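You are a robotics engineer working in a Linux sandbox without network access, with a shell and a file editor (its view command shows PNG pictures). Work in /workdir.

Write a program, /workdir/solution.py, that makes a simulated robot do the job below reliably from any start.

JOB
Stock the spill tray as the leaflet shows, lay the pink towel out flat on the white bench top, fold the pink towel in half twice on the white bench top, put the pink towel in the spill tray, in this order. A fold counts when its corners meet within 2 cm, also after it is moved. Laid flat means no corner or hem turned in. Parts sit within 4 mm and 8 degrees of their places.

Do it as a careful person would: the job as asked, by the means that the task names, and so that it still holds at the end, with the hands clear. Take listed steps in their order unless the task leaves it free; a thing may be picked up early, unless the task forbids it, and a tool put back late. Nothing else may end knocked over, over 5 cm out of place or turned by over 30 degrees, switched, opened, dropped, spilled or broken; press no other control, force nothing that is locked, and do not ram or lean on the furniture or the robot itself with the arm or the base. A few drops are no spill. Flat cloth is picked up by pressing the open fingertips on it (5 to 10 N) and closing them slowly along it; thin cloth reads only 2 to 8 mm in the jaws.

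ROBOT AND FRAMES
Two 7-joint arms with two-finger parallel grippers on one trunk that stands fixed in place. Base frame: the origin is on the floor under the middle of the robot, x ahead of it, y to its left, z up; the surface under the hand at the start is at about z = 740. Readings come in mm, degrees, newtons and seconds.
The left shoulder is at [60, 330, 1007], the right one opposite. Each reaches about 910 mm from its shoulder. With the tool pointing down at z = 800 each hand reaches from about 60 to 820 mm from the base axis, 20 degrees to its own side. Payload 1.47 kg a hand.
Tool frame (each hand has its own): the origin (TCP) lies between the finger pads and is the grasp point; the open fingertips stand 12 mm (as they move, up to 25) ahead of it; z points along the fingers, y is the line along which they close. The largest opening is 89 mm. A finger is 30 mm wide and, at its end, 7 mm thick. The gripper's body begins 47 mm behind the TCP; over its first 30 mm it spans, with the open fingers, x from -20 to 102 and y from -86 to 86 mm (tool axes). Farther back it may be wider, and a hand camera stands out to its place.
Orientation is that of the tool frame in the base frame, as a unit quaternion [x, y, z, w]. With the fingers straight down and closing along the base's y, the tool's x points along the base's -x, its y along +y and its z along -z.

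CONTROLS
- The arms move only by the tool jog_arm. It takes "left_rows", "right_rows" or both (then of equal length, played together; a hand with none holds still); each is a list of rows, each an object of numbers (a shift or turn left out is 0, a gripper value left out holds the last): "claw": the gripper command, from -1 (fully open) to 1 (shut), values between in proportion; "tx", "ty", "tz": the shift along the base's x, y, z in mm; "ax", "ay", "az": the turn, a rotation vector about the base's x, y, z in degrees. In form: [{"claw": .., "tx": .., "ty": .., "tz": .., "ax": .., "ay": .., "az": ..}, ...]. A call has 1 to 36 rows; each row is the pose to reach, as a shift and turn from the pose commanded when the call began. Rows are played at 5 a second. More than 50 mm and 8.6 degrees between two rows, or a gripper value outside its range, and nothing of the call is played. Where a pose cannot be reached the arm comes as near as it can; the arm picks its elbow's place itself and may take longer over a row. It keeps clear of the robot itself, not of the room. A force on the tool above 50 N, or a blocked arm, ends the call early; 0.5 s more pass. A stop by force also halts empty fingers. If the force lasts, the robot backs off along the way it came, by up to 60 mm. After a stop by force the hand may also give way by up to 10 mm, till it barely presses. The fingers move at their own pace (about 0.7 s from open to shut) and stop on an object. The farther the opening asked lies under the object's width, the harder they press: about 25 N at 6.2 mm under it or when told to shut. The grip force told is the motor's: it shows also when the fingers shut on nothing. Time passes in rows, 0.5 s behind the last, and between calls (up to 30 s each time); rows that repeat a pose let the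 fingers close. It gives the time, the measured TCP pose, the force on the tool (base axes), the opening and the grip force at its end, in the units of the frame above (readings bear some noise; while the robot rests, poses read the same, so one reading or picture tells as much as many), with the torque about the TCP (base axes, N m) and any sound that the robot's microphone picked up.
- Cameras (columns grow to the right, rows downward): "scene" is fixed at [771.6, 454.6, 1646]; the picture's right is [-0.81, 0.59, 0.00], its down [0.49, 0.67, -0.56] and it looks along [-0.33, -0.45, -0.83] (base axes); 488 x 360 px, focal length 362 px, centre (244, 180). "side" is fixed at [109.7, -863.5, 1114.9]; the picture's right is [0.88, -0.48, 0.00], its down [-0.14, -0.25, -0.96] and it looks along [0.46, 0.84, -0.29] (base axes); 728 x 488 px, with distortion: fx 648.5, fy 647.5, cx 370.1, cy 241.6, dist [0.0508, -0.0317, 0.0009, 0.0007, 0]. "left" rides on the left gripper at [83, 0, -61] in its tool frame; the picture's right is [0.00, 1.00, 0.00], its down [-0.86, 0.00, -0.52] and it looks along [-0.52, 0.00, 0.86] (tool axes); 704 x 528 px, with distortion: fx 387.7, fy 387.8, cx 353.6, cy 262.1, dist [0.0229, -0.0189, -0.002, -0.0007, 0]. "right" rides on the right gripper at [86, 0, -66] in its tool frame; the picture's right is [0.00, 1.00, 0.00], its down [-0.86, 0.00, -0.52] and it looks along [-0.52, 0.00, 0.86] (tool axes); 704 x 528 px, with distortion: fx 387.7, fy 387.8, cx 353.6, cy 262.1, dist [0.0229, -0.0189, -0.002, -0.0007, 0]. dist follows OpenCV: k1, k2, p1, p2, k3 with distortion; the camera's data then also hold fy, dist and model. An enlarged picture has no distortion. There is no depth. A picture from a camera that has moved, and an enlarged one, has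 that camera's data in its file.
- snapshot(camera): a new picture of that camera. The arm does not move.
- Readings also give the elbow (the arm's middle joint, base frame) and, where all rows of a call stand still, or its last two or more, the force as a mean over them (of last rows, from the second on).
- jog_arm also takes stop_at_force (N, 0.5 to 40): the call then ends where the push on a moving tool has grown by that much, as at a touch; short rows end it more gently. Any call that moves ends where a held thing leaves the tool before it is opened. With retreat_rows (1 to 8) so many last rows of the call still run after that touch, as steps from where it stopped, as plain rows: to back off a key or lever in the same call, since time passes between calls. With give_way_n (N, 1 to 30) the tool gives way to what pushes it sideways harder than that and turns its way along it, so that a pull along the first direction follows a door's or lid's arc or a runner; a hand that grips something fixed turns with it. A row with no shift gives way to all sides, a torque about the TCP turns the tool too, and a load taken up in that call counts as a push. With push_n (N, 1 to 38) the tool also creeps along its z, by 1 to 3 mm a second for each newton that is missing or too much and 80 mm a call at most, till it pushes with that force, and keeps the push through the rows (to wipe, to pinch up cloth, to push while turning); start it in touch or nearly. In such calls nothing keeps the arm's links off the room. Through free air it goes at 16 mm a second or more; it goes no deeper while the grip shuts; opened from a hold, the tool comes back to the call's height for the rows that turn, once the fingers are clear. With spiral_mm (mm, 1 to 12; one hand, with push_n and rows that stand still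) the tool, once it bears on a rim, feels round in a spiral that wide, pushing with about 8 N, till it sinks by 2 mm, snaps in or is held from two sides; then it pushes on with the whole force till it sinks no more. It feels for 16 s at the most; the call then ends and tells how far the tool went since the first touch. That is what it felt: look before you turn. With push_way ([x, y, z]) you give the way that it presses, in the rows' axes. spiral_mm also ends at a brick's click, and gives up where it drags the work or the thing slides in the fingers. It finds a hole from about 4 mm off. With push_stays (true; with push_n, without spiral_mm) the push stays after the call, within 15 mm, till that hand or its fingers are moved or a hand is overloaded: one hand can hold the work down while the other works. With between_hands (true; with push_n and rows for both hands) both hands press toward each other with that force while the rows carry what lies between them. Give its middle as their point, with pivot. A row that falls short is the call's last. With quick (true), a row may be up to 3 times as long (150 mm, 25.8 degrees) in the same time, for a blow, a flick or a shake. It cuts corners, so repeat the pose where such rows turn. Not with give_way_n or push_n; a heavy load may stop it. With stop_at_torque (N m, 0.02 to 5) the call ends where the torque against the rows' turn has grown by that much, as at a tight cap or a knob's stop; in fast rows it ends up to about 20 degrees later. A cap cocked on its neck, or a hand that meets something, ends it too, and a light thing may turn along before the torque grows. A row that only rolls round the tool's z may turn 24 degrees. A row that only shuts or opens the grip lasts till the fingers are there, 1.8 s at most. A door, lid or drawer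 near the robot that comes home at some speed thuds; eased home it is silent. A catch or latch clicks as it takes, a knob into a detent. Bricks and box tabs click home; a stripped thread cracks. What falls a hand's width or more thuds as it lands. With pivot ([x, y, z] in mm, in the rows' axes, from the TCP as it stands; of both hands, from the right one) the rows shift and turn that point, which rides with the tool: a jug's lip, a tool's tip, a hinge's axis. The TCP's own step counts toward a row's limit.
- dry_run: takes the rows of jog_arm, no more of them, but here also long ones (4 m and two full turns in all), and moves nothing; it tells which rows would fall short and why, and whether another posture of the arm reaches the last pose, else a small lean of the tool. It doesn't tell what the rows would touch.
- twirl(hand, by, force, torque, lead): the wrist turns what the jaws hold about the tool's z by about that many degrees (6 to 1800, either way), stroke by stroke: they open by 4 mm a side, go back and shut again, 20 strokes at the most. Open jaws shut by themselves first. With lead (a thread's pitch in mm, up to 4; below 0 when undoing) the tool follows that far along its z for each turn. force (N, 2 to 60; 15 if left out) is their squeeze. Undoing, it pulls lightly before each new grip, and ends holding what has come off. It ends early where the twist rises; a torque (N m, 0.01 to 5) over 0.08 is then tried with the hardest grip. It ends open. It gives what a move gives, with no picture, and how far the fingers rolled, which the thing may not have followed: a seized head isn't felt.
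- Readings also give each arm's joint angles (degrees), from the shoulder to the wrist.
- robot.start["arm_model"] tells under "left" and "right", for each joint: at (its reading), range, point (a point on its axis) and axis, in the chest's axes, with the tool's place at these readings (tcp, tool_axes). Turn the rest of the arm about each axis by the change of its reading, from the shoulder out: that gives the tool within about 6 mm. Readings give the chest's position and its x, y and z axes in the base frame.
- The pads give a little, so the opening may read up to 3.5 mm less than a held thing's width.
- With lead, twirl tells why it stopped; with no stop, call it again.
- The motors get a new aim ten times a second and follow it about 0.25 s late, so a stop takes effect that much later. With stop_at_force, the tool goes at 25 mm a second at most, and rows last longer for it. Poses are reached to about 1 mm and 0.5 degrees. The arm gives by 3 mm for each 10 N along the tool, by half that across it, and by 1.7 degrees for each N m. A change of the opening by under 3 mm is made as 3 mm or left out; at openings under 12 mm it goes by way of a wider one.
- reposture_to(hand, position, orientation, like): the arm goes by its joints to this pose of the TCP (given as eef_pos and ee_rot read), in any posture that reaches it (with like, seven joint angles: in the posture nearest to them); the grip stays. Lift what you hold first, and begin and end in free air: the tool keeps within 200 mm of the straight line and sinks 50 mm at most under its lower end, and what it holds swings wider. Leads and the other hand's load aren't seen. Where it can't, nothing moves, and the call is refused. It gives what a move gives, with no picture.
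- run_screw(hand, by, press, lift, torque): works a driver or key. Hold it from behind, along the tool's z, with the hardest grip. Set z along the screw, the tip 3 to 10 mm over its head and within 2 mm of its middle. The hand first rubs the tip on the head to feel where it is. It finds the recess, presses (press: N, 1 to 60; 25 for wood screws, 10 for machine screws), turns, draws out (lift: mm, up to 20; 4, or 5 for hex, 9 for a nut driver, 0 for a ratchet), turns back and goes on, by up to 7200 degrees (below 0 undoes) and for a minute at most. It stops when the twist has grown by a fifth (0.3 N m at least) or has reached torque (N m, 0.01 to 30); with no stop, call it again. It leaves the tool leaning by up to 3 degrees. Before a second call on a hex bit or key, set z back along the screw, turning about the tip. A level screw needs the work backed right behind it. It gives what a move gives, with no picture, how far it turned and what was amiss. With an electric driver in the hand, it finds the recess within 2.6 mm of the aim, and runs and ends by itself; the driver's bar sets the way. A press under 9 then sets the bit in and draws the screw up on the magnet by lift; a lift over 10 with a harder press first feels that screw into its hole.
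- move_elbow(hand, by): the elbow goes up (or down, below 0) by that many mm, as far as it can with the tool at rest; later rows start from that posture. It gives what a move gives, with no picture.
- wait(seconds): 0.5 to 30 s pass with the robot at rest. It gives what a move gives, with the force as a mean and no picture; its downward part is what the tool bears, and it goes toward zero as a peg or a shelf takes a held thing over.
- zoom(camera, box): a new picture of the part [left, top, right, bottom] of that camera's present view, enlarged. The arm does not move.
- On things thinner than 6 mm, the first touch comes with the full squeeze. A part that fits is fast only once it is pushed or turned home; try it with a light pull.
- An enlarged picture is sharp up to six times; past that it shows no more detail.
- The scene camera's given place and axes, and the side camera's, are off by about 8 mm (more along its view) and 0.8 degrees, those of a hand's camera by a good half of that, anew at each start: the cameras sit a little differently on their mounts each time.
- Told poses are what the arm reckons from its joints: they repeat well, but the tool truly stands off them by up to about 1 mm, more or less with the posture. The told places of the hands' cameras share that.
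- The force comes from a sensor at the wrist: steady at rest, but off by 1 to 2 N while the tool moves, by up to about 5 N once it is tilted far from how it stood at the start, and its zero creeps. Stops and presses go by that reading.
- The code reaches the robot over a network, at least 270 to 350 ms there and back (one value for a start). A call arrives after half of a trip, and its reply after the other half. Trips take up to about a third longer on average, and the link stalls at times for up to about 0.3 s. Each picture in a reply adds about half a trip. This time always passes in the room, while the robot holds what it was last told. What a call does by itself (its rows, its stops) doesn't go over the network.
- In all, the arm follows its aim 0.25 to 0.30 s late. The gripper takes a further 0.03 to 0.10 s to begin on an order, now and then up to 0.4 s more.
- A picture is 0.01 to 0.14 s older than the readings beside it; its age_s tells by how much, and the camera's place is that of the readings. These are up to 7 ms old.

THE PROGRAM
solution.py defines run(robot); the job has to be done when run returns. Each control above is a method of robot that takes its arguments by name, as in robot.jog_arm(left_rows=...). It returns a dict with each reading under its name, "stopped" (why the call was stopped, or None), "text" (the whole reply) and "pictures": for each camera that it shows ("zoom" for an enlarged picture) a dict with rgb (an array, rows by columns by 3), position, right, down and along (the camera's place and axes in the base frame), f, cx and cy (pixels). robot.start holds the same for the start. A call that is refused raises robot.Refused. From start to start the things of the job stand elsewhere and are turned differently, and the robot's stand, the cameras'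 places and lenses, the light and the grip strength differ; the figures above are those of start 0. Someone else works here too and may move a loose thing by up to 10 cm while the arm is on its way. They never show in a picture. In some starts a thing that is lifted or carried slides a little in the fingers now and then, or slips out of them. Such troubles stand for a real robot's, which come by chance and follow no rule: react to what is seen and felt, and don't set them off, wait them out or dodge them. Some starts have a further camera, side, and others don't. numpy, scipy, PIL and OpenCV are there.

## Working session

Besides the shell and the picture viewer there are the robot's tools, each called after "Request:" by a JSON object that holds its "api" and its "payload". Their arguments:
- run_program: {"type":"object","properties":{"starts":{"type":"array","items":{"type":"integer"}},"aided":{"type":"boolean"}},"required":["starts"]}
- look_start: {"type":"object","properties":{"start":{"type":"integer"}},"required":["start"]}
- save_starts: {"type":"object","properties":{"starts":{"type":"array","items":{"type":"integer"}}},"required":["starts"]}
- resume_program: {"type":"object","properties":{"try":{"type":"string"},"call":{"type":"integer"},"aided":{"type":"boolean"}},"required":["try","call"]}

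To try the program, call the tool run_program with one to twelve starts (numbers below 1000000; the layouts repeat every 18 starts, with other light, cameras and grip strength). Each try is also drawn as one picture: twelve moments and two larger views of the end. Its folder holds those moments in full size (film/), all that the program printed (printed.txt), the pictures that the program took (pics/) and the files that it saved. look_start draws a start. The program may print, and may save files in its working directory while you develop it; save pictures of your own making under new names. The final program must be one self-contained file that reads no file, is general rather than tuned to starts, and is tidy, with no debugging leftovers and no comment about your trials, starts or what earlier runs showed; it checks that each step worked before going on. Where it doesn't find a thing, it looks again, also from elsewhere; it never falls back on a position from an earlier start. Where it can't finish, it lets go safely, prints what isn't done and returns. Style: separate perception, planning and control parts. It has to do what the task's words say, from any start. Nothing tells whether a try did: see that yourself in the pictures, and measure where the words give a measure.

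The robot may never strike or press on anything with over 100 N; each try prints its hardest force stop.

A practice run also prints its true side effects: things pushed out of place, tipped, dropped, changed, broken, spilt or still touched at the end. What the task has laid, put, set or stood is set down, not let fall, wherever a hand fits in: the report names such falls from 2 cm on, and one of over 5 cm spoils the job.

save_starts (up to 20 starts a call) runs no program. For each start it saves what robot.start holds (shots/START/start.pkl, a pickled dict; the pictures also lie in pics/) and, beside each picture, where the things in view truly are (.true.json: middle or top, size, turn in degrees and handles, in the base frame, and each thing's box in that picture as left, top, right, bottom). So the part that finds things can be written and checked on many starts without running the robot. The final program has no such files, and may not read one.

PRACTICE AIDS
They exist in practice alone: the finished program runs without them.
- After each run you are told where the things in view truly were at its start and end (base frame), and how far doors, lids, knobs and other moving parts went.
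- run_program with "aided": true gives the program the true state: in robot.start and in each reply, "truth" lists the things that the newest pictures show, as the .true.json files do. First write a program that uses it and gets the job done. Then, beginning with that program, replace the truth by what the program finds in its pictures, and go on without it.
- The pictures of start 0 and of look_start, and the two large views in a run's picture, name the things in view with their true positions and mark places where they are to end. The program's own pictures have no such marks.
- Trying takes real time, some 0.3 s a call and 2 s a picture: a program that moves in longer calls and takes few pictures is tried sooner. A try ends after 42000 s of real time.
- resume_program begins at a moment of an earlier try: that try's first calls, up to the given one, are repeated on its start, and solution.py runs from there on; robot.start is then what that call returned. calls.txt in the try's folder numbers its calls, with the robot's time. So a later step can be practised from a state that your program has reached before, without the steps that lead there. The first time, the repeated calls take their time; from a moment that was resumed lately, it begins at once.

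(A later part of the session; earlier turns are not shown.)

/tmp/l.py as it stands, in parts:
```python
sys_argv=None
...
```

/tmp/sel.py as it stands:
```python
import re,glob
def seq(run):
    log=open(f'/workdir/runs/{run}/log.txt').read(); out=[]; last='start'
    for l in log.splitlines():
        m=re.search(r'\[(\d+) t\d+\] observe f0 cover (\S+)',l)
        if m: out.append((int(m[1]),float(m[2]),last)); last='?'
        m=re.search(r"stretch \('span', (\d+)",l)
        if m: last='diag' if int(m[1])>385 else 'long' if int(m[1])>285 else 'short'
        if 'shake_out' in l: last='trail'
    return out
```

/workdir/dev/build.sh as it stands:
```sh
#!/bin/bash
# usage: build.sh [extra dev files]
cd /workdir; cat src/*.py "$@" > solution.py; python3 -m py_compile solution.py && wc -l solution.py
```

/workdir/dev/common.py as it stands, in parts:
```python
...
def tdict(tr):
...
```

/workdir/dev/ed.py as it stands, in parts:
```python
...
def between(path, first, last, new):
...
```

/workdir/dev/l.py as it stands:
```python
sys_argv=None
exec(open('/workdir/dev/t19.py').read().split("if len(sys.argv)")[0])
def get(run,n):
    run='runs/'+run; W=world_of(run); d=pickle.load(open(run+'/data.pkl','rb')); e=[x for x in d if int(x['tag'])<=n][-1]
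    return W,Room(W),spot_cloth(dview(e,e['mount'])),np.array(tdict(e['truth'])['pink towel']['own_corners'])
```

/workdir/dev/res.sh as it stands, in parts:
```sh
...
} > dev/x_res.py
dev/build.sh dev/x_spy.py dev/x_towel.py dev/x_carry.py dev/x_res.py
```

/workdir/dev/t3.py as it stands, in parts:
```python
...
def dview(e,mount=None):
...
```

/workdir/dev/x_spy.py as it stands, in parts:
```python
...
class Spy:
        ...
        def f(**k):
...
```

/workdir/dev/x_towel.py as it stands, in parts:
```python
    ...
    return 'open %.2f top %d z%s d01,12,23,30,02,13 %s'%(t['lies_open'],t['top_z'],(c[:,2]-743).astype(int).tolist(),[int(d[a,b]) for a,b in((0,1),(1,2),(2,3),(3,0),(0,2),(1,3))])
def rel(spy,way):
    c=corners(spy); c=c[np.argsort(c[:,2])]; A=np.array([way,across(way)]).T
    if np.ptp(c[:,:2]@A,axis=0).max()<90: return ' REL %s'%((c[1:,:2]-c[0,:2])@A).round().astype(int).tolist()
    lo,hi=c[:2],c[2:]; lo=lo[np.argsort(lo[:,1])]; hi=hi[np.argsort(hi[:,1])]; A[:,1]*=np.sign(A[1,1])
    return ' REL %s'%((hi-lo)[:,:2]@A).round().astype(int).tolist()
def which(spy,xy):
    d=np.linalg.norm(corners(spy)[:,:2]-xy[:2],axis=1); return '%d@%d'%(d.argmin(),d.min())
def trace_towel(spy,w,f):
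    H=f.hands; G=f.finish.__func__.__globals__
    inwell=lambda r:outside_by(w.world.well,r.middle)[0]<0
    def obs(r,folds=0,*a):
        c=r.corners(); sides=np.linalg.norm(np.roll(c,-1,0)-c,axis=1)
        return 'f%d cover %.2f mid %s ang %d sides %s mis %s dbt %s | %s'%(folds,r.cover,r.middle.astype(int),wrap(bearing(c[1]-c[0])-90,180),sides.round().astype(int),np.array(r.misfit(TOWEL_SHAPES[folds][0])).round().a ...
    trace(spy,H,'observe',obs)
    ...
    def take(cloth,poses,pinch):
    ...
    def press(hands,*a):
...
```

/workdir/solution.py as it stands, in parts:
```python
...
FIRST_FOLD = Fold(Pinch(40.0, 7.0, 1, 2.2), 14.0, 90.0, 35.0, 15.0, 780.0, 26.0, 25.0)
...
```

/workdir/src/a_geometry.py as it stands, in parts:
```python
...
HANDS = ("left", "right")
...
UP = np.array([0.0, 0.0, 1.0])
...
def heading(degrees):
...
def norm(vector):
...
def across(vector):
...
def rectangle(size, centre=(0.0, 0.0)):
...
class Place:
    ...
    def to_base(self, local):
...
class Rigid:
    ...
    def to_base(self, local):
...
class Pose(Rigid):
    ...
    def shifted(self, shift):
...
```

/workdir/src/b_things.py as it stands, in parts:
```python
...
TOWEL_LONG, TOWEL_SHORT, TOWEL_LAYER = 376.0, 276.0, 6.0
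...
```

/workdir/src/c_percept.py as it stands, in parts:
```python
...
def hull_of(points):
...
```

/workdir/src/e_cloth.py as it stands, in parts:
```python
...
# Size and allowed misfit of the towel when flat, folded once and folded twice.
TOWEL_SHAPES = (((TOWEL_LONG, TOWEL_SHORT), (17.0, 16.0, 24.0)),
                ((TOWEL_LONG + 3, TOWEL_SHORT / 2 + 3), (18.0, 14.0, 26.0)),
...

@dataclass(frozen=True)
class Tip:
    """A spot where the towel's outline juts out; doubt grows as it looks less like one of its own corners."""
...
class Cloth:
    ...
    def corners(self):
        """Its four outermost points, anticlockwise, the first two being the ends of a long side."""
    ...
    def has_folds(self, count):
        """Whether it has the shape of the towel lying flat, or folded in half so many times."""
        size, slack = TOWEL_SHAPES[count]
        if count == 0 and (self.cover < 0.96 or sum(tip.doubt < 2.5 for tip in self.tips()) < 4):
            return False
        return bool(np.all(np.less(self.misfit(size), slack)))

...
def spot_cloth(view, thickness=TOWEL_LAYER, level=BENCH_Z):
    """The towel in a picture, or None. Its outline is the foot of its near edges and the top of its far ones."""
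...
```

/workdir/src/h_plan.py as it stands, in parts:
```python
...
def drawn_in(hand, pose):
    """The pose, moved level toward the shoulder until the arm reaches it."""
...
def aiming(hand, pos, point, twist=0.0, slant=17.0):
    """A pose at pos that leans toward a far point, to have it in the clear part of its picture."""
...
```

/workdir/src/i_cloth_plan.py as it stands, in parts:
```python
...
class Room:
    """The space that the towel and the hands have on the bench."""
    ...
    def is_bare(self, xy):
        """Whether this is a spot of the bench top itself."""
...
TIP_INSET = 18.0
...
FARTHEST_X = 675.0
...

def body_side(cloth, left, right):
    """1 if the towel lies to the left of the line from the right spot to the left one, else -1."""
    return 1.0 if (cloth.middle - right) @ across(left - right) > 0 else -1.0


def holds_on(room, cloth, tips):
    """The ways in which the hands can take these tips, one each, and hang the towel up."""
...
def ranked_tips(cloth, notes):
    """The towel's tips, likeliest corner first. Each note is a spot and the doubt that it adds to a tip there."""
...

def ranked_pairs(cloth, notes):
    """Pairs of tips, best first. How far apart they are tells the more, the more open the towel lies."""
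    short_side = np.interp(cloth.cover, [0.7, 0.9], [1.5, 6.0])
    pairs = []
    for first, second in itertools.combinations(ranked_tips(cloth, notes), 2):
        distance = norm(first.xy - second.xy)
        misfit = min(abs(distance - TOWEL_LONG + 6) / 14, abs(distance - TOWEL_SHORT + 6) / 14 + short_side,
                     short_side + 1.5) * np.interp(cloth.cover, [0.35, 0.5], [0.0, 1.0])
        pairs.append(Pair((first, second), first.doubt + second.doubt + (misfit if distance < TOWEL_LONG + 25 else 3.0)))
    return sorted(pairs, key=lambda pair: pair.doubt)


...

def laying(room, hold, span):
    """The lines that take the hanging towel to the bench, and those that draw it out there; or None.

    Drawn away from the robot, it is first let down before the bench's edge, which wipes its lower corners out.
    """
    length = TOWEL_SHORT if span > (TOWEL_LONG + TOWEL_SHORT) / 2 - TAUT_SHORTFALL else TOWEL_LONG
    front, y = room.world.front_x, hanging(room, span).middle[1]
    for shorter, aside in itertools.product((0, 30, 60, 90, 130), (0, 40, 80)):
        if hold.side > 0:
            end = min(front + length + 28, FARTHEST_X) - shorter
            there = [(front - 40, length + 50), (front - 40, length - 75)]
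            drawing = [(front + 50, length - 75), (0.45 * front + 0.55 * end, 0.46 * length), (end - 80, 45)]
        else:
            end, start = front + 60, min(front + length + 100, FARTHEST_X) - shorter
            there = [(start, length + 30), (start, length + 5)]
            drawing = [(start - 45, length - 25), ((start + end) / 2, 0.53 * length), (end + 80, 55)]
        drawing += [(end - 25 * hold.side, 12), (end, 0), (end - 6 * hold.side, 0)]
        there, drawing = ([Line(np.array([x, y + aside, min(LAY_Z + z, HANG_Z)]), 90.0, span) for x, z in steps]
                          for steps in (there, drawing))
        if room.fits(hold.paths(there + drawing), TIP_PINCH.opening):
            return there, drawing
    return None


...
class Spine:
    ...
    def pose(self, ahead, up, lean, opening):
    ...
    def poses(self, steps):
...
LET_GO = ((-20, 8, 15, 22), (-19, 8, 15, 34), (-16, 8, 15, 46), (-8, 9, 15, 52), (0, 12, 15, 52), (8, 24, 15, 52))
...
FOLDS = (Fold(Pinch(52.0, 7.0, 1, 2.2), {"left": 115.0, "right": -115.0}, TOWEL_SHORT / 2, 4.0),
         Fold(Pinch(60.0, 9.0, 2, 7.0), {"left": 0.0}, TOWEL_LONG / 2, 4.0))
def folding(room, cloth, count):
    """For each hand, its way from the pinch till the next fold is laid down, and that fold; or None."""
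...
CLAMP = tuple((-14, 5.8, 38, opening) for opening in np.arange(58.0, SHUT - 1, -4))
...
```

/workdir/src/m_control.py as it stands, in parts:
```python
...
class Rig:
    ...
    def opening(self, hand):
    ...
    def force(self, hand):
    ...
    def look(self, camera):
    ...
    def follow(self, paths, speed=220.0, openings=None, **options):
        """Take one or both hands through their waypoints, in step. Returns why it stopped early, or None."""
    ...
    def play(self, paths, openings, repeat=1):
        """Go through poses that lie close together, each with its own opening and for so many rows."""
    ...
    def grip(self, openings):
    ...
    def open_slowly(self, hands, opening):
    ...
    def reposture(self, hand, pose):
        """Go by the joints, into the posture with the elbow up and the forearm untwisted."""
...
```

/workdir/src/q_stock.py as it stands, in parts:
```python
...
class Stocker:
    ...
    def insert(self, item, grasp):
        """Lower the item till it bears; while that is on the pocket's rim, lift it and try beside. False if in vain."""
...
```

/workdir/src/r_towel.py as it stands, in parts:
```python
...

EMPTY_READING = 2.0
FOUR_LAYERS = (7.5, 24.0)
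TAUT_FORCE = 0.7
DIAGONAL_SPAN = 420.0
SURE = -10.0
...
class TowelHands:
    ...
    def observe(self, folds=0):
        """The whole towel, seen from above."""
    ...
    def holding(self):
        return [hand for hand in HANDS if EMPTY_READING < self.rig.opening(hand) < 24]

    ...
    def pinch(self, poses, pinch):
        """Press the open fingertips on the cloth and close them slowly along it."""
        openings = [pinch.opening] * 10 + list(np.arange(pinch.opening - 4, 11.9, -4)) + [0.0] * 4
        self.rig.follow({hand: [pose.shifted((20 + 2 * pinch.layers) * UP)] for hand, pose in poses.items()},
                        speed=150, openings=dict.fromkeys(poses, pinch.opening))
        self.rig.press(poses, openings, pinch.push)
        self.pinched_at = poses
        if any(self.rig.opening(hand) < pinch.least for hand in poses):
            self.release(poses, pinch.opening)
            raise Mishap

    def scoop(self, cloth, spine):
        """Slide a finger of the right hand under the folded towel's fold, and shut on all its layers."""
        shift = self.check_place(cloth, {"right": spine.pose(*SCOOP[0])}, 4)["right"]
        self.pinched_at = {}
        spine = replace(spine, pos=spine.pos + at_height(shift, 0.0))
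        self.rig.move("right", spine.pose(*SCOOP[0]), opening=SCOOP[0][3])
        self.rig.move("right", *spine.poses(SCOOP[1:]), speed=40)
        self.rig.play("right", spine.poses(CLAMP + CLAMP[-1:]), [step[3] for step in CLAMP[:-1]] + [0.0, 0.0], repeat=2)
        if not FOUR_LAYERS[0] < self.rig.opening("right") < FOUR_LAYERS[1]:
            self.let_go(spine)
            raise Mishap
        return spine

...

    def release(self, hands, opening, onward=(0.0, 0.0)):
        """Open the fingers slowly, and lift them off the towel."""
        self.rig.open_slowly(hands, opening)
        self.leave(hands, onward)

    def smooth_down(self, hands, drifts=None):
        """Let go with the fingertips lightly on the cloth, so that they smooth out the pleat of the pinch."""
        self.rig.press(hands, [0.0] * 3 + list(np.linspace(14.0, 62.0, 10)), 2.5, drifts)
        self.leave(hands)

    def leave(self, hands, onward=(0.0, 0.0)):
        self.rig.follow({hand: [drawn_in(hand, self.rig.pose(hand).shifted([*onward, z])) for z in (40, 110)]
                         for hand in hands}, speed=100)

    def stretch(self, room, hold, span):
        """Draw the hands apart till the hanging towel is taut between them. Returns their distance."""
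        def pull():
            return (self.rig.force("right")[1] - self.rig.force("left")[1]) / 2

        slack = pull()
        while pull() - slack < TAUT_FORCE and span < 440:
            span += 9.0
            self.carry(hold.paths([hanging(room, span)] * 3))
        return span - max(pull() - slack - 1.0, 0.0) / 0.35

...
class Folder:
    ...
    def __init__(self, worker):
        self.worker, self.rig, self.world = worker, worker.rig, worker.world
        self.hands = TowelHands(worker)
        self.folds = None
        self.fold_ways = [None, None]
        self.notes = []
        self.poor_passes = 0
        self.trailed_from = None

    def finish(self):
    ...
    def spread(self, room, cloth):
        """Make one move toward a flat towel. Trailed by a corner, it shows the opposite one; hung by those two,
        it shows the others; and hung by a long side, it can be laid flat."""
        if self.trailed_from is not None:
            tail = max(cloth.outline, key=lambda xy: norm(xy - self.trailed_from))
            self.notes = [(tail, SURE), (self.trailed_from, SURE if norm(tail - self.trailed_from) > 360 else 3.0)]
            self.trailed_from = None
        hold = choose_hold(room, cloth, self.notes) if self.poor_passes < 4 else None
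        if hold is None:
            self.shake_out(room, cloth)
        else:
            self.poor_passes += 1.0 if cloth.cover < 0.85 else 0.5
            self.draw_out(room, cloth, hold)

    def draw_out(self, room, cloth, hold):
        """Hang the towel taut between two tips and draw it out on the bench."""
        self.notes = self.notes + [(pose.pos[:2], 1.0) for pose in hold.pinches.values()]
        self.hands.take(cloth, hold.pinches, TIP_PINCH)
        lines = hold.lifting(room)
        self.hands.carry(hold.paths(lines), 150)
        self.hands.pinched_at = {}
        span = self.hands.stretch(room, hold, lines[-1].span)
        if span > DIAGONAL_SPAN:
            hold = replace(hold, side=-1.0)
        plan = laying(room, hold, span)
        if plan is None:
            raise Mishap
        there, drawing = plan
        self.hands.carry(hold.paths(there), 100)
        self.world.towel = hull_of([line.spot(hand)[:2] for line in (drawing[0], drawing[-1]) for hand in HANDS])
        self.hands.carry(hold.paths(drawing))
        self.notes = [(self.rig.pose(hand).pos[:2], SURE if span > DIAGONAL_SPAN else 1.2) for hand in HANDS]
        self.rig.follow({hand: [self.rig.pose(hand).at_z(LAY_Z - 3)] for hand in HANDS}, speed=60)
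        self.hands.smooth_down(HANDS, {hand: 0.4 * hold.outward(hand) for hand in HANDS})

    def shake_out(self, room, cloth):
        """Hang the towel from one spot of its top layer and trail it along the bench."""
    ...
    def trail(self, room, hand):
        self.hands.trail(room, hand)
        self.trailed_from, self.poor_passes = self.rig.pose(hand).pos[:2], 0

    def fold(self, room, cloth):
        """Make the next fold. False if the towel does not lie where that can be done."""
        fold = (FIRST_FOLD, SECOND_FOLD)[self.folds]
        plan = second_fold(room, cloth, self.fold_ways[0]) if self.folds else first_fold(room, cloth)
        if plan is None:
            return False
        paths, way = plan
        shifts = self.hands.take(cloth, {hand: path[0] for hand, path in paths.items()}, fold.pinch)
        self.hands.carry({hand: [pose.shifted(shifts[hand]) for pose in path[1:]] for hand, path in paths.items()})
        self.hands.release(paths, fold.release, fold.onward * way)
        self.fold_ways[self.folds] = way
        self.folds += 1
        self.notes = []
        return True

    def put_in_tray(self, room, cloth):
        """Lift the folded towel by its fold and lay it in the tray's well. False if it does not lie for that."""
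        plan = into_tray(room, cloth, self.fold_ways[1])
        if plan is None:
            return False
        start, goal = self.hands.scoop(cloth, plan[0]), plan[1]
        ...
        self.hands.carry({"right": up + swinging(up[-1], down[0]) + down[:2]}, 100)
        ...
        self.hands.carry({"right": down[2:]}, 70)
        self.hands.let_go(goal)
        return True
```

View /workdir/view/a.png

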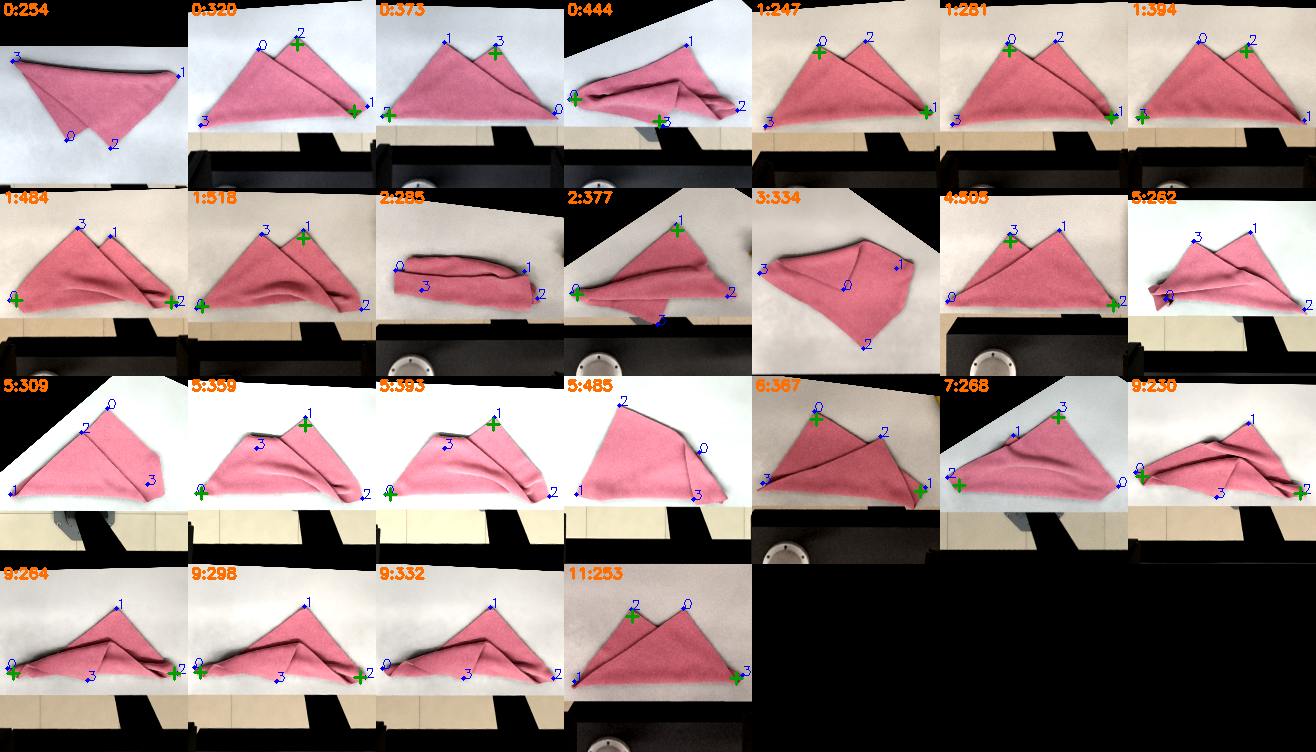

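```bash
cd /workdir; python - <<'E'
import sys; sys.path.insert(0,'/workdir/dev'); from ed import *
P='src/i_cloth_plan.py'; R='src/r_towel.py'
between(P,'@dataclass(frozen=True)\nclass Pair:','def body_side','')
between(P,'def ranked_pairs','def laying','''def side_ends(cloth, notes, length):
    """Pairs of tips that seem to be the ends of one side, best first, and for choice of a side so long.
    How far apart they are tells the more, the more open the towel lies."""
    other_length = TOWEL_LONG + TOWEL_SHORT - length
    second_best = np.interp(cloth.cover, [0.7, 0.9], [1.5, 6.0]) if length == TOWEL_LONG else 4.0
    pairs = []
    for first, second in itertools.combinations(ranked_tips(cloth, notes), 2):
        distance = norm(first.xy - second.xy) + 6
        misfit = min(abs(distance - length) / 14, abs(distance - other_length) / 14 + second_best, second_best + 1.5)
        doubt = first.doubt + second.doubt + misfit * np.interp(cloth.cover, [0.35, 0.5], [0.0, 1.0])
        if distance < TOWEL_LONG + 25 and doubt < np.interp(cloth.cover, [0.6, 0.8], [4.8, 8.5]):
            pairs.append((doubt, (first, second)))
    return [tips for _, tips in sorted(pairs, key=lambda pair: pair[0])]


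def diagonal_ends(cloth):
    """Pairs of tips that lie about as far apart as opposite corners, the farthest first."""
    pairs = [(norm(first.xy - second.xy), (first, second)) for first, second in itertools.combinations(cloth.tips(), 2)]
    return [tips for distance, tips in sorted(pairs, key=lambda pair: -pair[0]) if distance > TOWEL_LONG + 30]


def choose_hold(room, cloth, pairs):
    """A two-handed hold on the first of these pairs of tips that allows one, or None."""
    for pair in pairs:
        if all(room.is_bare(tip.xy + TIP_INSET * tip.inward) for tip in pair):
            tips = sorted(pair, key=lambda tip: -tip.xy[1])
            for order in (tips, tips[::-1]):
                for hold in holds_on(room, cloth, dict(zip(HANDS, order))):
                    return hold
    return None


''')
sub(P,'end, start = front + 60, min(','end, start = max(front + 70, 325.0), min(')
sub(P,'end, start = max(front + 70, 325.0), min(front + length + 100, FARTHEST_X) - shorter','end = max(front + 70, 325.0)\n            start = min(end + length + 40, FARTHEST_X) - shorter')
sub('src/e_cloth.py','(17.0, 16.0, 24.0)','(11.0, 16.0, 15.0)')
sub('src/e_cloth.py','tip.doubt < 2.5','tip.doubt < 3.6')
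sub(R,'DIAGONAL_SPAN = 420.0','DIAGONAL_SPAN = 385.0')
sub(R,'''        self.rig.press(poses, openings, pinch.push)
        self.pinched_at = poses
        if any(self.rig.opening(hand) < pinch.least for hand in poses):''','''        self.rig.press(poses, openings, pinch.push)
        self.rig.grip(dict.fromkeys(poses, 0.0))
        self.pinched_at = poses
        if not all(pinch.least < self.rig.opening(hand) < THICKEST_READING for hand in poses):''')
sub(R,'EMPTY_READING = 2.0\nFOUR_LAYERS = (7.5, 24.0)','EMPTY_READING = 2.0\nFOUR_LAYERS_READING = 7.5\nTHICKEST_READING = 24.0')
sub(R,'self.rig.opening(hand) < 24]','self.rig.opening(hand) < THICKEST_READING]')
between(R,'        self.rig.play("right", spine.poses(CLAMP','    def release','''        self.rig.play({"right": spine.poses(CLAMP + CLAMP[-1:])}, [step[3] for step in CLAMP[:-1]] + [0.0, 0.0], repeat=2)
        if not FOUR_LAYERS_READING < self.rig.opening("right") < THICKEST_READING:
            self.let_go({"right": spine})
            raise Mishap
        return spine

    def let_go(self, spines):
        """Open the upper fingers, and draw the lower ones out from under the fold."""
        self.rig.play({hand: spine.poses(LET_GO) for hand, spine in spines.items()}, [step[3] for step in LET_GO], repeat=2)
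        self.leave(spines)

    def carry(self, paths, speed=120.0):
        if self.rig.follow(paths, speed) or not set(paths) <= set(self.holding()):
            raise Mishap

''')
between(R,'    def release','    def smooth_down','''    def release(self, hands, opening):
        """Open the fingers slowly, and lift them off the towel."""
        self.rig.open_slowly(hands, opening)
        self.leave(hands)

''')
between(R,'    def leave','    def stretch','''    def leave(self, hands):
        self.rig.follow({hand: [drawn_in(hand, self.rig.pose(hand).shifted(z * UP)) for z in (40, 110)]
                         for hand in hands}, speed=100)

''')
sub(R,'''        self.fold_ways = [None, None]
        self.notes = []
        self.poor_passes = 0
        self.trailed_from = None
''','''        self.fold_faces = None
        self.notes = []
        self.poor_passes = 0
        self.laid_by = None
''')
between(R,'        """Make one move toward a flat','    def draw_out','''        """Make one move toward a flat towel. Trailed by a corner, it shows the opposite one; hung by those two,
        it lies as two triangles whose short sides are uncovered; and hung by a long side, it can be laid flat."""
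        laid_by, self.laid_by = self.laid_by, None
        pairs = side_ends(cloth, self.notes, TOWEL_SHORT if laid_by == "diagonal" else TOWEL_LONG)
        if laid_by == "one spot":
            pairs += diagonal_ends(cloth)
            self.notes = [(min(cloth.outline, key=lambda xy: xy[1]), SURE)]
        hold = choose_hold(room, cloth, pairs) if self.poor_passes < 4 else None
        if hold is None:
            self.shake_out(room, cloth)
        else:
            self.poor_passes += 1.0 if cloth.cover < 0.85 else 0.5
            self.draw_out(room, cloth, hold)

''')
sub(R,'''        if span > DIAGONAL_SPAN:
            hold = replace(hold, side=-1.0)
''','''        diagonal = span > DIAGONAL_SPAN
        if diagonal:
            hold = replace(hold, side=-1.0)
''')
sub(R,'''        self.notes = [(self.rig.pose(hand).pos[:2], SURE if span > DIAGONAL_SPAN else 1.2) for hand in HANDS]
''','''        self.notes = [(self.rig.pose(hand).pos[:2], SURE if diagonal else 1.2) for hand in HANDS]
        self.laid_by = "diagonal" if diagonal else "side"
''')
sub(R,'self.trailed_from, self.poor_passes = self.rig.pose(hand).pos[:2], 0','self.laid_by, self.notes, self.poor_passes = "one spot", [], 0')
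between(R,'        fold = (FIRST_FOLD','    def put_in_tray','''        plan = folding(room, cloth, self.folds)
        if plan is None:
            return False
        paths, spines = plan
        self.hands.take(cloth, {hand: path[0] for hand, path in paths.items()}, FOLDS[self.folds].pinch)
        self.hands.carry({hand: path[1:4] for hand, path in paths.items()}, 100)
        self.hands.carry({hand: path[4:] for hand, path in paths.items()}, 70)
        self.hands.let_go(spines)
        self.folds, self.fold_faces, self.notes = self.folds + 1, spines["left"].way, []
        self.world.towel = hull_of(np.vstack([rectangle((90, 90), spine.pos[:2] - 80 * spine.way) for spine in spines.values()]))
        return True

''')
sub(R,'self.fold_ways[1])','self.fold_faces)')
sub(R,'self.hands.let_go(goal)','self.hands.let_go({"right": goal})\n        self.fold_faces = goal.way')
sub('dev/x_towel.py',"rel(spy,f.fold_ways[folds-1] if not inwell(r) else heading(w.world.tray.yaw)*np.sign(heading(w.world.tray.yaw)@(corners(spy).mean(0)[:2]-r.middle)))","rel(spy,-f.fold_faces)")
between('dev/x_towel.py','def rel(','def which','''def rel(spy,way):
    """folded once: top corner minus bottom corner (out, along +y), near -y first; twice: L2..L4 minus L1 (out, toward the loose edge)"""
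    c=corners(spy); A=np.array([way,across(way)]).T
    if np.ptp(c[:,:2]@A,axis=0).max()<120:
        order=ORDER or list(np.argsort(c[:,2])); c=c[order]; A[:,1]*=np.sign((c[:,:2].mean(0)-spy.T['pink towel']['centre'][:2])@A[:,1])
        d=np.linalg.norm(c[:,None,:2]-c[None,:,:2],axis=2).max()
        return ' REL %s max %d'%(((c[1:,:2]-c[0,:2])@A).round().astype(int).tolist(),d)
    A[:,1]*=np.sign(A[1,1]); i=np.argsort(c[:,1]); r=[sorted(i[k:k+2],key=lambda j:BOTTOM.index(j) if BOTTOM else c[j,2]) for k in(0,2)]
    ORDER[:]=[r[0][1],r[0][0],r[1][0],r[1][1]]
    return ' REL %s'%np.array([(c[b,:2]-c[a,:2])@A for a,b in r]).round().astype(int).tolist()
ORDER=[]; BOTTOM=[]
''')
sub('dev/x_towel.py',"c=r.corners(); sides","if folds==0: BOTTOM[:]=list(np.argsort(-corners(spy)[:,0]))\n        c=r.corners(); sides")
E
: > dev/x_carry.py
dev/res.sh 048_start10 "f.finish()"; python - <<'E'
exec(open('/tmp/sel.py').read()); exec(open('/workdir/dev/l.py').read())
for s in range(12):
    run='048_start%d'%s; out=[]
    for n,c,l in seq(run):
        if l not in('diag','trail'): continue
        W,room,cl,T=get(run,n); wh=lambda p:'%d@%d'%(np.linalg.norm(T[:,:2]-p[:2],axis=1).argmin(),np.linalg.norm(T[:,:2]-p[:2],axis=1).min())
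        if l=='diag':
            o=cl.outline; notes=[(o[o[:,1].argmin()],-10),(o[o[:,1].argmax()],-10)]; pairs=side_ends(cl,notes,TOWEL_SHORT)
        else: pairs=side_ends(cl,[],TOWEL_LONG)+diagonal_ends(cl)
        h=choose_hold(room,cl,pairs)
        out.append('%s%d:%s'%(l[0],n,('[%s %d]'%(' '.join(wh(p.pos) for p in h.pinches.values()),h.line.span) if h else 'x%d'%len(pairs))))
    print(s,*out)
E
```

```text
2452 solution.py
0 t216:[3@19 2@17 247] d254:[2@18 1@17 243] t271:x1 t288:[3@17 1@33 398] d320:[2@20 1@39 245] d373:[3@21 0@13 238] t412:[0@16 1@66 335] d444:[0@15 3@14 242]
1 t213:[3@13 1@17 430] d247:[2@19 1@12 246] d281:[2@19 1@13 245] t360:[3@17 1@16 431] d394:[2@20 1@11 246] t433:x0 t452:[0@29 2@17 327] d484:x2 d518:[1@20 2@17 238]
2 t239:[2@5 0@17 384] t256:[0@13 2@81 337] d285:[0@52 2@42 349] t304:[2@84 0@44 355] t345:x0 d377:[1@18 2@12 232] t494:[2@3 0@17 384]
3 t200:[2@12 0@19 412] t217:x0 t234:[2@2 0@41 404] t253:[0@14 1@11 337] t270:[1@9 3@7 393] t287:[1@19 3@11 400] t304:x0 d334:[2@16 1@32 243] t351:[2@8 0@22 411] t370:[0@17 2@18 410] t387:[2@6 0@48 392] t406:x0 t423:x0 t442:[3@6 1@69 332]
4 t370:[2@11 0@67 388] t389:x0 d505:[1@21 2@15 241]
5 t191:[2@20 0@10 353] t210:[0@42 1@16 309] d262:[1@20 2@8 248] t279:x0 d309:[0@20 3@38 253] t326:[0@19 1@22 299] d359:[1@20 2@15 244] d393:[1@21 2@15 238] t433:[2@14 1@4 253] d485:x1 t502:[1@21 0@15 257]
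6 t181:[2@13 0@22 425] t198:[0@16 2@11 404] t215:[2@7 0@15 383] t232:[0@18 2@88 360] t275:x0 t292:x0 t335:[3@21 1@61 399] d367:x1
7 t202:[2@17 0@5 403] t219:[0@18 2@17 394] t236:x0 d268:[3@17 0@17 242]
8
9 t181:[2@15 0@15 424] t198:[0@25 2@4 377] d230:x0 d264:x0 d298:[1@20 2@12 235] d332:x0 t349:[3@21 2@14 300]
10 t236:[2@14 0@2 379] t253:[0@17 2@18 395] t270:[2@25 0@19 404] t289:[3@20 2@13 265]
11 t184:[2@11 0@19 372] t201:[0@24 2@77 354] t220:[2@94 3@17 351] d253:[0@22 3@18 228] t291:[2@16 3@21 340]
```

```bash
cd /workdir; dev/res.sh 048_start10 "globals()['MOST_GOES']=4; w.world.towel=rectangle((280,380),(500,150)); f.spread=lambda *a:1/0; f.finish()"
```

```text
2452 solution.py
```

Request:
{"api": "resume_program", "payload": {"try": "048_start10", "call": 335, "aided": true}}

```text
start 10: the program ran to its end; ended at 919 s after 53 calls; force stops 0; side effects: none; picture: runs/052_start10/film.png
truly, at the start (base frame, mm): spill tray middle [552.0, -402.0, 756.0], turned 26.0 degrees; disinfectant bottle middle [763.0, 202.0, 796.0], turned -31.0 degrees; absorbent shaker middle [660.0, 171.0, 785.0], turned 12.0 degrees; glove pack middle [433.0, 369.0, 782.0], turned -27.0 degrees; waste bag roll middle [824.0, 286.0, 787.0], turned -118.0 degrees; wipe pack middle [688.0, 39.0, 777.0], turned -21.0 degrees; pink towel middle [449.0, -66.0, 760.0], its own corners [[476.0, -41.0, 743.0], [507.0, -177.0, 743.0], [361.0, -170.0, 743.0], [433.0, -14.0, 794.0]], 32% lying open; white bench top top [678.0, -130.0, 740.0], turned -90.0 degrees; spill tray top [566.0, -433.0, 744.0], turned 26.0 degrees
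truly, at the end (base frame, mm): spill tray middle [552.0, -402.0, 756.0], turned 26.0 degrees; disinfectant bottle middle [423.0, -354.0, 800.0], turned -64.0 degrees; absorbent shaker middle [472.0, -332.0, 789.0], turned -24.0 degrees; glove pack middle [517.0, -309.0, 786.0], turned -154.0 degrees; waste bag roll middle [554.0, -291.0, 791.0], turned -152.0 degrees; wipe pack middle [596.0, -272.0, 781.0], turned -65.0 degrees; pink towel middle [552.0, -439.0, 758.0], its own corners [[604.0, -350.0, 754.0], [609.0, -333.0, 747.0], [559.0, -354.0, 747.0], [600.0, -343.0, 760.0]], 26% lying open; white bench top top [678.0, -130.0, 740.0], turned -90.0 degrees; spill tray top [566.0, -433.0, 744.0], turned 26.0 degrees; leaflet middle [870.0, -298.0, 873.0], turned -95.0 degrees
```

```bash
cd /workdir; tail -n +2 runs/052_start10/log.txt | cut -c1-260; K=0.6 python dev/obs.py 4 052_start10
```

```text
  [2 t761] observe f0 cover 1.02 mid [506 133] ang 0 sides [376 274 377 274] mis [2 9 1] dbt 1.6 | open 1.00 top 747 z[2, 4, 0, 0] d01,12,23,30,02,13 [373, 275, 376, 274, 463, 464]
[2] AIM [[503.0, 249.0], [504.0, 19.0]]
  [10] take {'left': '3@151', 'right': '2@151'} {'l': ([0, 0], 4.8), 'r': ([-1, 2], 6.4)}
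  [14 t804] let_go 
  [19 t817] observe f1 cover 0.50 mid [458 127] ang 3 sides [376 136 370 137] mis [ 9 10  3] dbt 2.1 | open 0.50 top 763 z[0, 0, 5, 7] d01,12,23,30,02,13 [369, 6, 375, 7, 375, 369] REL [[-2, -6], [7, 0]]
[19] AIM [[462.0, 131.0]]
  [24] press {'l': (10.8, np.float64(772.2), np.float64(6.99))}
  [25] take {'left': '0@194'} {'l': ([0, 1], 10.8)}
  [29 t850] let_go 
  [32 t854] observe f2 cover 0.26 mid [453 178] ang 2 sides [185 130 174 149] mis [18 15 13] dbt 3.5 | open 0.29 top 771 z[6, 5, 0, 14] d01,12,23,30,02,13 [30, 42, 57, 8, 63, 22] REL [[38, -20], [39, -50], [39, -42]] max 63
  [42 t880] scoop (10.8, np.float64(4.89))
  [47 t906] let_go 
  [51 t915] observe f2 cover 0.22 mid [ 554 -435] ang -65 sides [174 123 186 108] mis [34 13  2] dbt 5.9 | open 0.26 top 790 z[11, 4, 4, 17] d01,12,23,30,02,13 [17, 54, 42, 8, 45, 13] REL [[54, -3], [42, -16], [42, -8]] max 54 well -7 [-11.   2.]
DONE 53 open 0.26 top 790 z[11, 4, 4, 17] d01,12,23,30,02,13 [17, 54, 42, 8, 45, 13]
REAL 442 {'jog_arm': 417, 'snapshot': 10, 'reposture_to': 13} 10 pics
```

View /workdir/view/a.png

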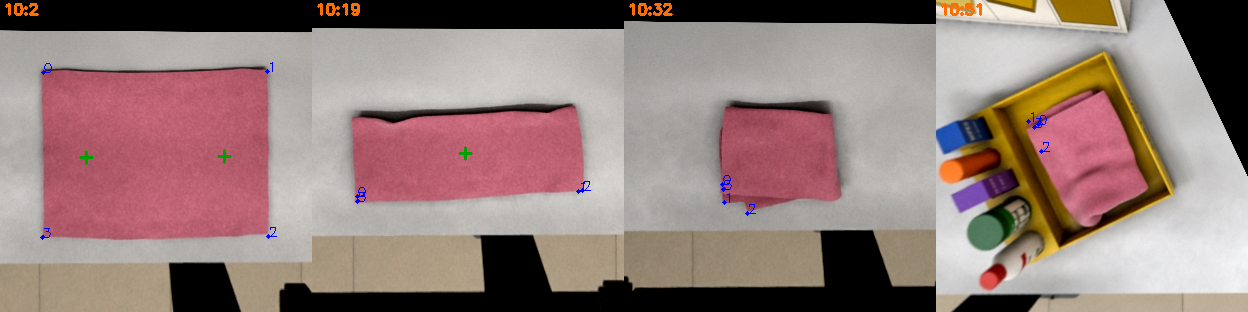

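```bash
cd /workdir; cat > dev/x_carry.py <<'E'
def cst(spy,rig,hand,u,tag,cams=()):
    for c in cams: rig.look(c)
    c=corners(spy)[ORDER]; A=np.array([u,across(u)]).T; an=rig.pose(hand).to_base([0,0,25.])
    print('  [%d]'%spy.n,tag,rig.opening(hand),rig.force(hand)[2],'top',spy.T['pink towel']['top_z'],'L1-4',np.c_[(c[:,:2]-an[:2])@A,c[:,2]-743].round().astype(int).tolist())
def watch2(spy,w,f,stops=(1,3,4,5,7,9)):
    rig=w.rig; H=f.hands; f.folds=1; f.fold_faces=np.array([1.,0]); cloth=H.observe(1); paths,spines=folding(Room(w.world),cloth,1); path=paths['left']; u=spines['left'].way
    H.take(cloth,{'left':path[0]},FOLDS[1].pinch); cst(spy,rig,'left',u,'pinched',['left'])
    rig.reposture('right',aiming('right',np.array([250.,-110,900]),np.array([455.,170,800]),0,16))
    last=1
    for k in stops:
        H.carry({'left':path[last:k+1]},100 if k<4 else 70); last=k+1; cst(spy,rig,'left',u,k,['right'])
    H.let_go(spines); f.fold_faces=u; H.observe(2)
E
dev/res.sh 048_start10 "BOTTOM[:]=[0,1,2,3]; w.world.towel=rectangle((140,380),(458,127)); watch2(spy,w,f)"; grep -n "^35[0-9] " runs/052_start10/calls.txt
```

```text
2464 solution.py
350:350 807.8 s jog_arm
351:351 812.3 s reposture_to
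352:352 814.4 s jog_arm
353:353 817.8 s jog_arm
354:354 818.1 s snapshot
355:355 820.2 s reposture_to
356:356 822.1 s jog_arm
357:357 822.5 s snapshot
358:358 824.5 s jog_arm
359:359 830.9 s jog_arm
```

Request:
{"api": "resume_program", "payload": {"try": "052_start10", "call": 354, "aided": true}}

```text
start 10: the program ran to its end; ended at 876 s after 31 calls; force stops 0; side effects: none; picture: runs/053_start10/film.png
truly, at the start (base frame, mm): spill tray middle [552.0, -402.0, 756.0], turned 26.0 degrees; disinfectant bottle middle [763.0, 202.0, 796.0], turned -31.0 degrees; absorbent shaker middle [660.0, 171.0, 785.0], turned 12.0 degrees; glove pack middle [433.0, 369.0, 782.0], turned -27.0 degrees; waste bag roll middle [824.0, 286.0, 787.0], turned -118.0 degrees; wipe pack middle [688.0, 39.0, 777.0], turned -21.0 degrees; pink towel middle [449.0, -66.0, 760.0], its own corners [[476.0, -41.0, 743.0], [507.0, -177.0, 743.0], [361.0, -170.0, 743.0], [433.0, -14.0, 794.0]], 32% lying open; white bench top top [678.0, -130.0, 740.0], turned -90.0 degrees; spill tray top [566.0, -433.0, 744.0], turned 26.0 degrees
truly, at the end (base frame, mm): spill tray middle [552.0, -402.0, 756.0], turned 26.0 degrees; disinfectant bottle middle [423.0, -354.0, 800.0], turned -64.0 degrees; absorbent shaker middle [472.0, -332.0, 789.0], turned -24.0 degrees; glove pack middle [517.0, -309.0, 786.0], turned -154.0 degrees; waste bag roll middle [554.0, -291.0, 791.0], turned -152.0 degrees; wipe pack middle [596.0, -272.0, 781.0], turned -65.0 degrees; pink towel middle [453.0, 181.0, 752.0], its own corners [[403.0, 276.0, 750.0], [388.0, 283.0, 743.0], [361.0, 236.0, 744.0], [401.0, 279.0, 756.0]], 29% lying open; white bench top top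 [678.0, -130.0, 740.0], turned -90.0 degrees; spill tray top [566.0, -433.0, 744.0], turned 26.0 degrees
```

```bash
cd /workdir; tail -n +2 runs/053_start10/log.txt | cut -c1-260; python dev/show.py 4 0.47 053_start10:7-40
```

```text
  [2 t819] observe f1 cover 0.50 mid [458 127] ang 3 sides [375 136 369 139] mis [10 12  2] dbt 2.4 | open 0.50 top 763 z[0, 0, 5, 7] d01,12,23,30,02,13 [369, 6, 375, 7, 375, 369] REL [[-2, -6], [7, 0]]
[2] AIM [[462.0, 131.0]]
  [7] press {'l': (10.8, np.float64(773.8), np.float64(7.23))}
  [8] take {'left': '0@194'} {'l': ([0, 1], 10.8)}
  [9] pinched 10.8 8.74 top 784.0 L1-4 [[166, -75, 5], [162, -77, 0], [-162, -57, 0], [-163, -63, 7]]
  [13] 1 9.6 -0.4 top 829.0 L1-4 [[149, -71, 5], [145, -74, 0], [-140, -45, 0], [-142, -52, 7]]
  [15] 3 9.6 -0.9 top 959.0 L1-4 [[22, -81, 33], [3, -71, 19], [-8, -54, 29], [-26, -58, 33]]
  [17] 4 9.6 -0.3 top 926.0 L1-4 [[0, -85, 2], [-44, -65, 0], [-39, -49, 7], [-49, -55, 4]]
  [19] 5 9.6 -0.2 top 898.0 L1-4 [[-34, -91, 0], [-86, -66, 0], [-82, -50, 5], [-92, -56, 7]]
  [21] 7 9.6 -0.2 top 812.0 L1-4 [[-116, -90, 1], [-163, -61, 0], [-156, -45, 6], [-163, -50, 10]]
  [23] 9 10.0 6.6 top 778.0 L1-4 [[-129, -91, 1], [-174, -61, 0], [-167, -47, 7], [-170, -49, 13]]
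  [25 t866] let_go 
  [30 t875] observe f2 cover 0.26 mid [455 182] ang -3 sides [191 131 172 139] mis [20 23 18] dbt 3.9 | open 0.29 top 771 z[7, 0, 1, 13] d01,12,23,30,02,13 [16, 54, 58, 3, 58, 13] REL [[46, -29], [38, -44], [41, -42]] max 58
DONE 30 open 0.29 top 771 z[7, 0, 1, 13] d01,12,23,30,02,13 [16, 54, 58, 3, 58, 13]
REAL 250 {'jog_arm': 216, 'snapshot': 25, 'reposture_to': 3} 10 pics
```

View /workdir/view/a.png

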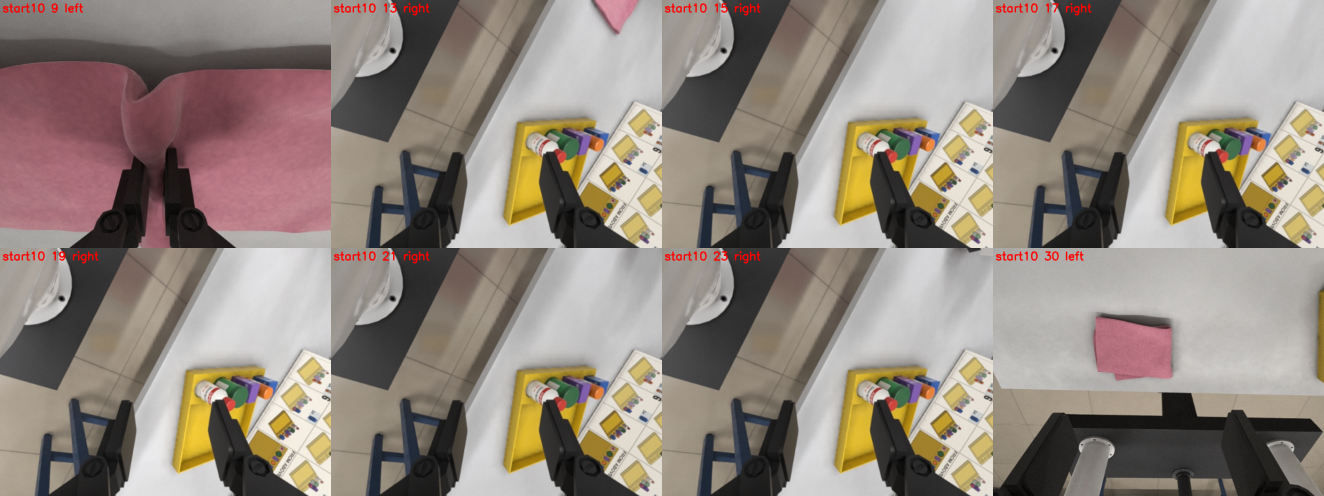

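```bash
cd /workdir; python - <<'E'
exec(open('/workdir/dev/l.py').read())
d=pickle.load(open('runs/053_start10/data.pkl','rb'))
for e in d[:3]:
    print(e['tag'],e['cam'],np.array(tdict(e['truth'])['pink towel']['own_corners'])[:,:2].tolist(),e['reading']['left_eef_pos'],Rotation.from_quat(e['reading']['left_ee_rot']).as_matrix()[:2,:2].round(3).tolist())
c=spot_cloth(dview(d[0],d[0]['mount']),12); print(c.corners())
import json; t=json.load(open(glob.glob('shots/0/pics/*scene.true.json')[0])); print([x for x in (t if isinstance(t,list) else t['things']) if 'bench' in x['name']])
E
grep -h "white bench top top" -o -r runs/048_start0/*.txt | head -1; cat runs/053_start10/calls.txt | sed -n 362,368p
```

```text
2 left [[390.0, 312.0], [399.0, -57.0], [401.0, -63.0], [383.0, 312.0]] [564.2, 126.8, 1107.5] [[1.0, 0.004], [0.004, -1.0]]
5 left [[390.0, 312.0], [399.0, -57.0], [401.0, -63.0], [383.0, 312.0]] [462.2, 130.2, 886.8] [[0.999, 0.048], [0.048, -0.999]]
9 left [[399.0, 290.0], [396.0, -35.0], [398.0, -39.0], [393.0, 290.0]] [464.3, 130.9, 773.8] [[0.998, 0.058], [0.058, -0.998]]
[[383.23 312.65]
 [403.61 -62.  ]
 [539.19 -51.06]
 [522.04 317.74]]
[{'name': 'white bench top', 'top': [628.0, -30.0, 740.0], 'size': [1380.0, 700.0], 'yaw': -90.0}]
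362 833.9 s jog_arm
363 834.2 s snapshot
364 839.3 s jog_arm
365 840.8 s jog_arm
366 842.5 s jog_arm
367 842.9 s snapshot
368 848.1 s jog_arm
```

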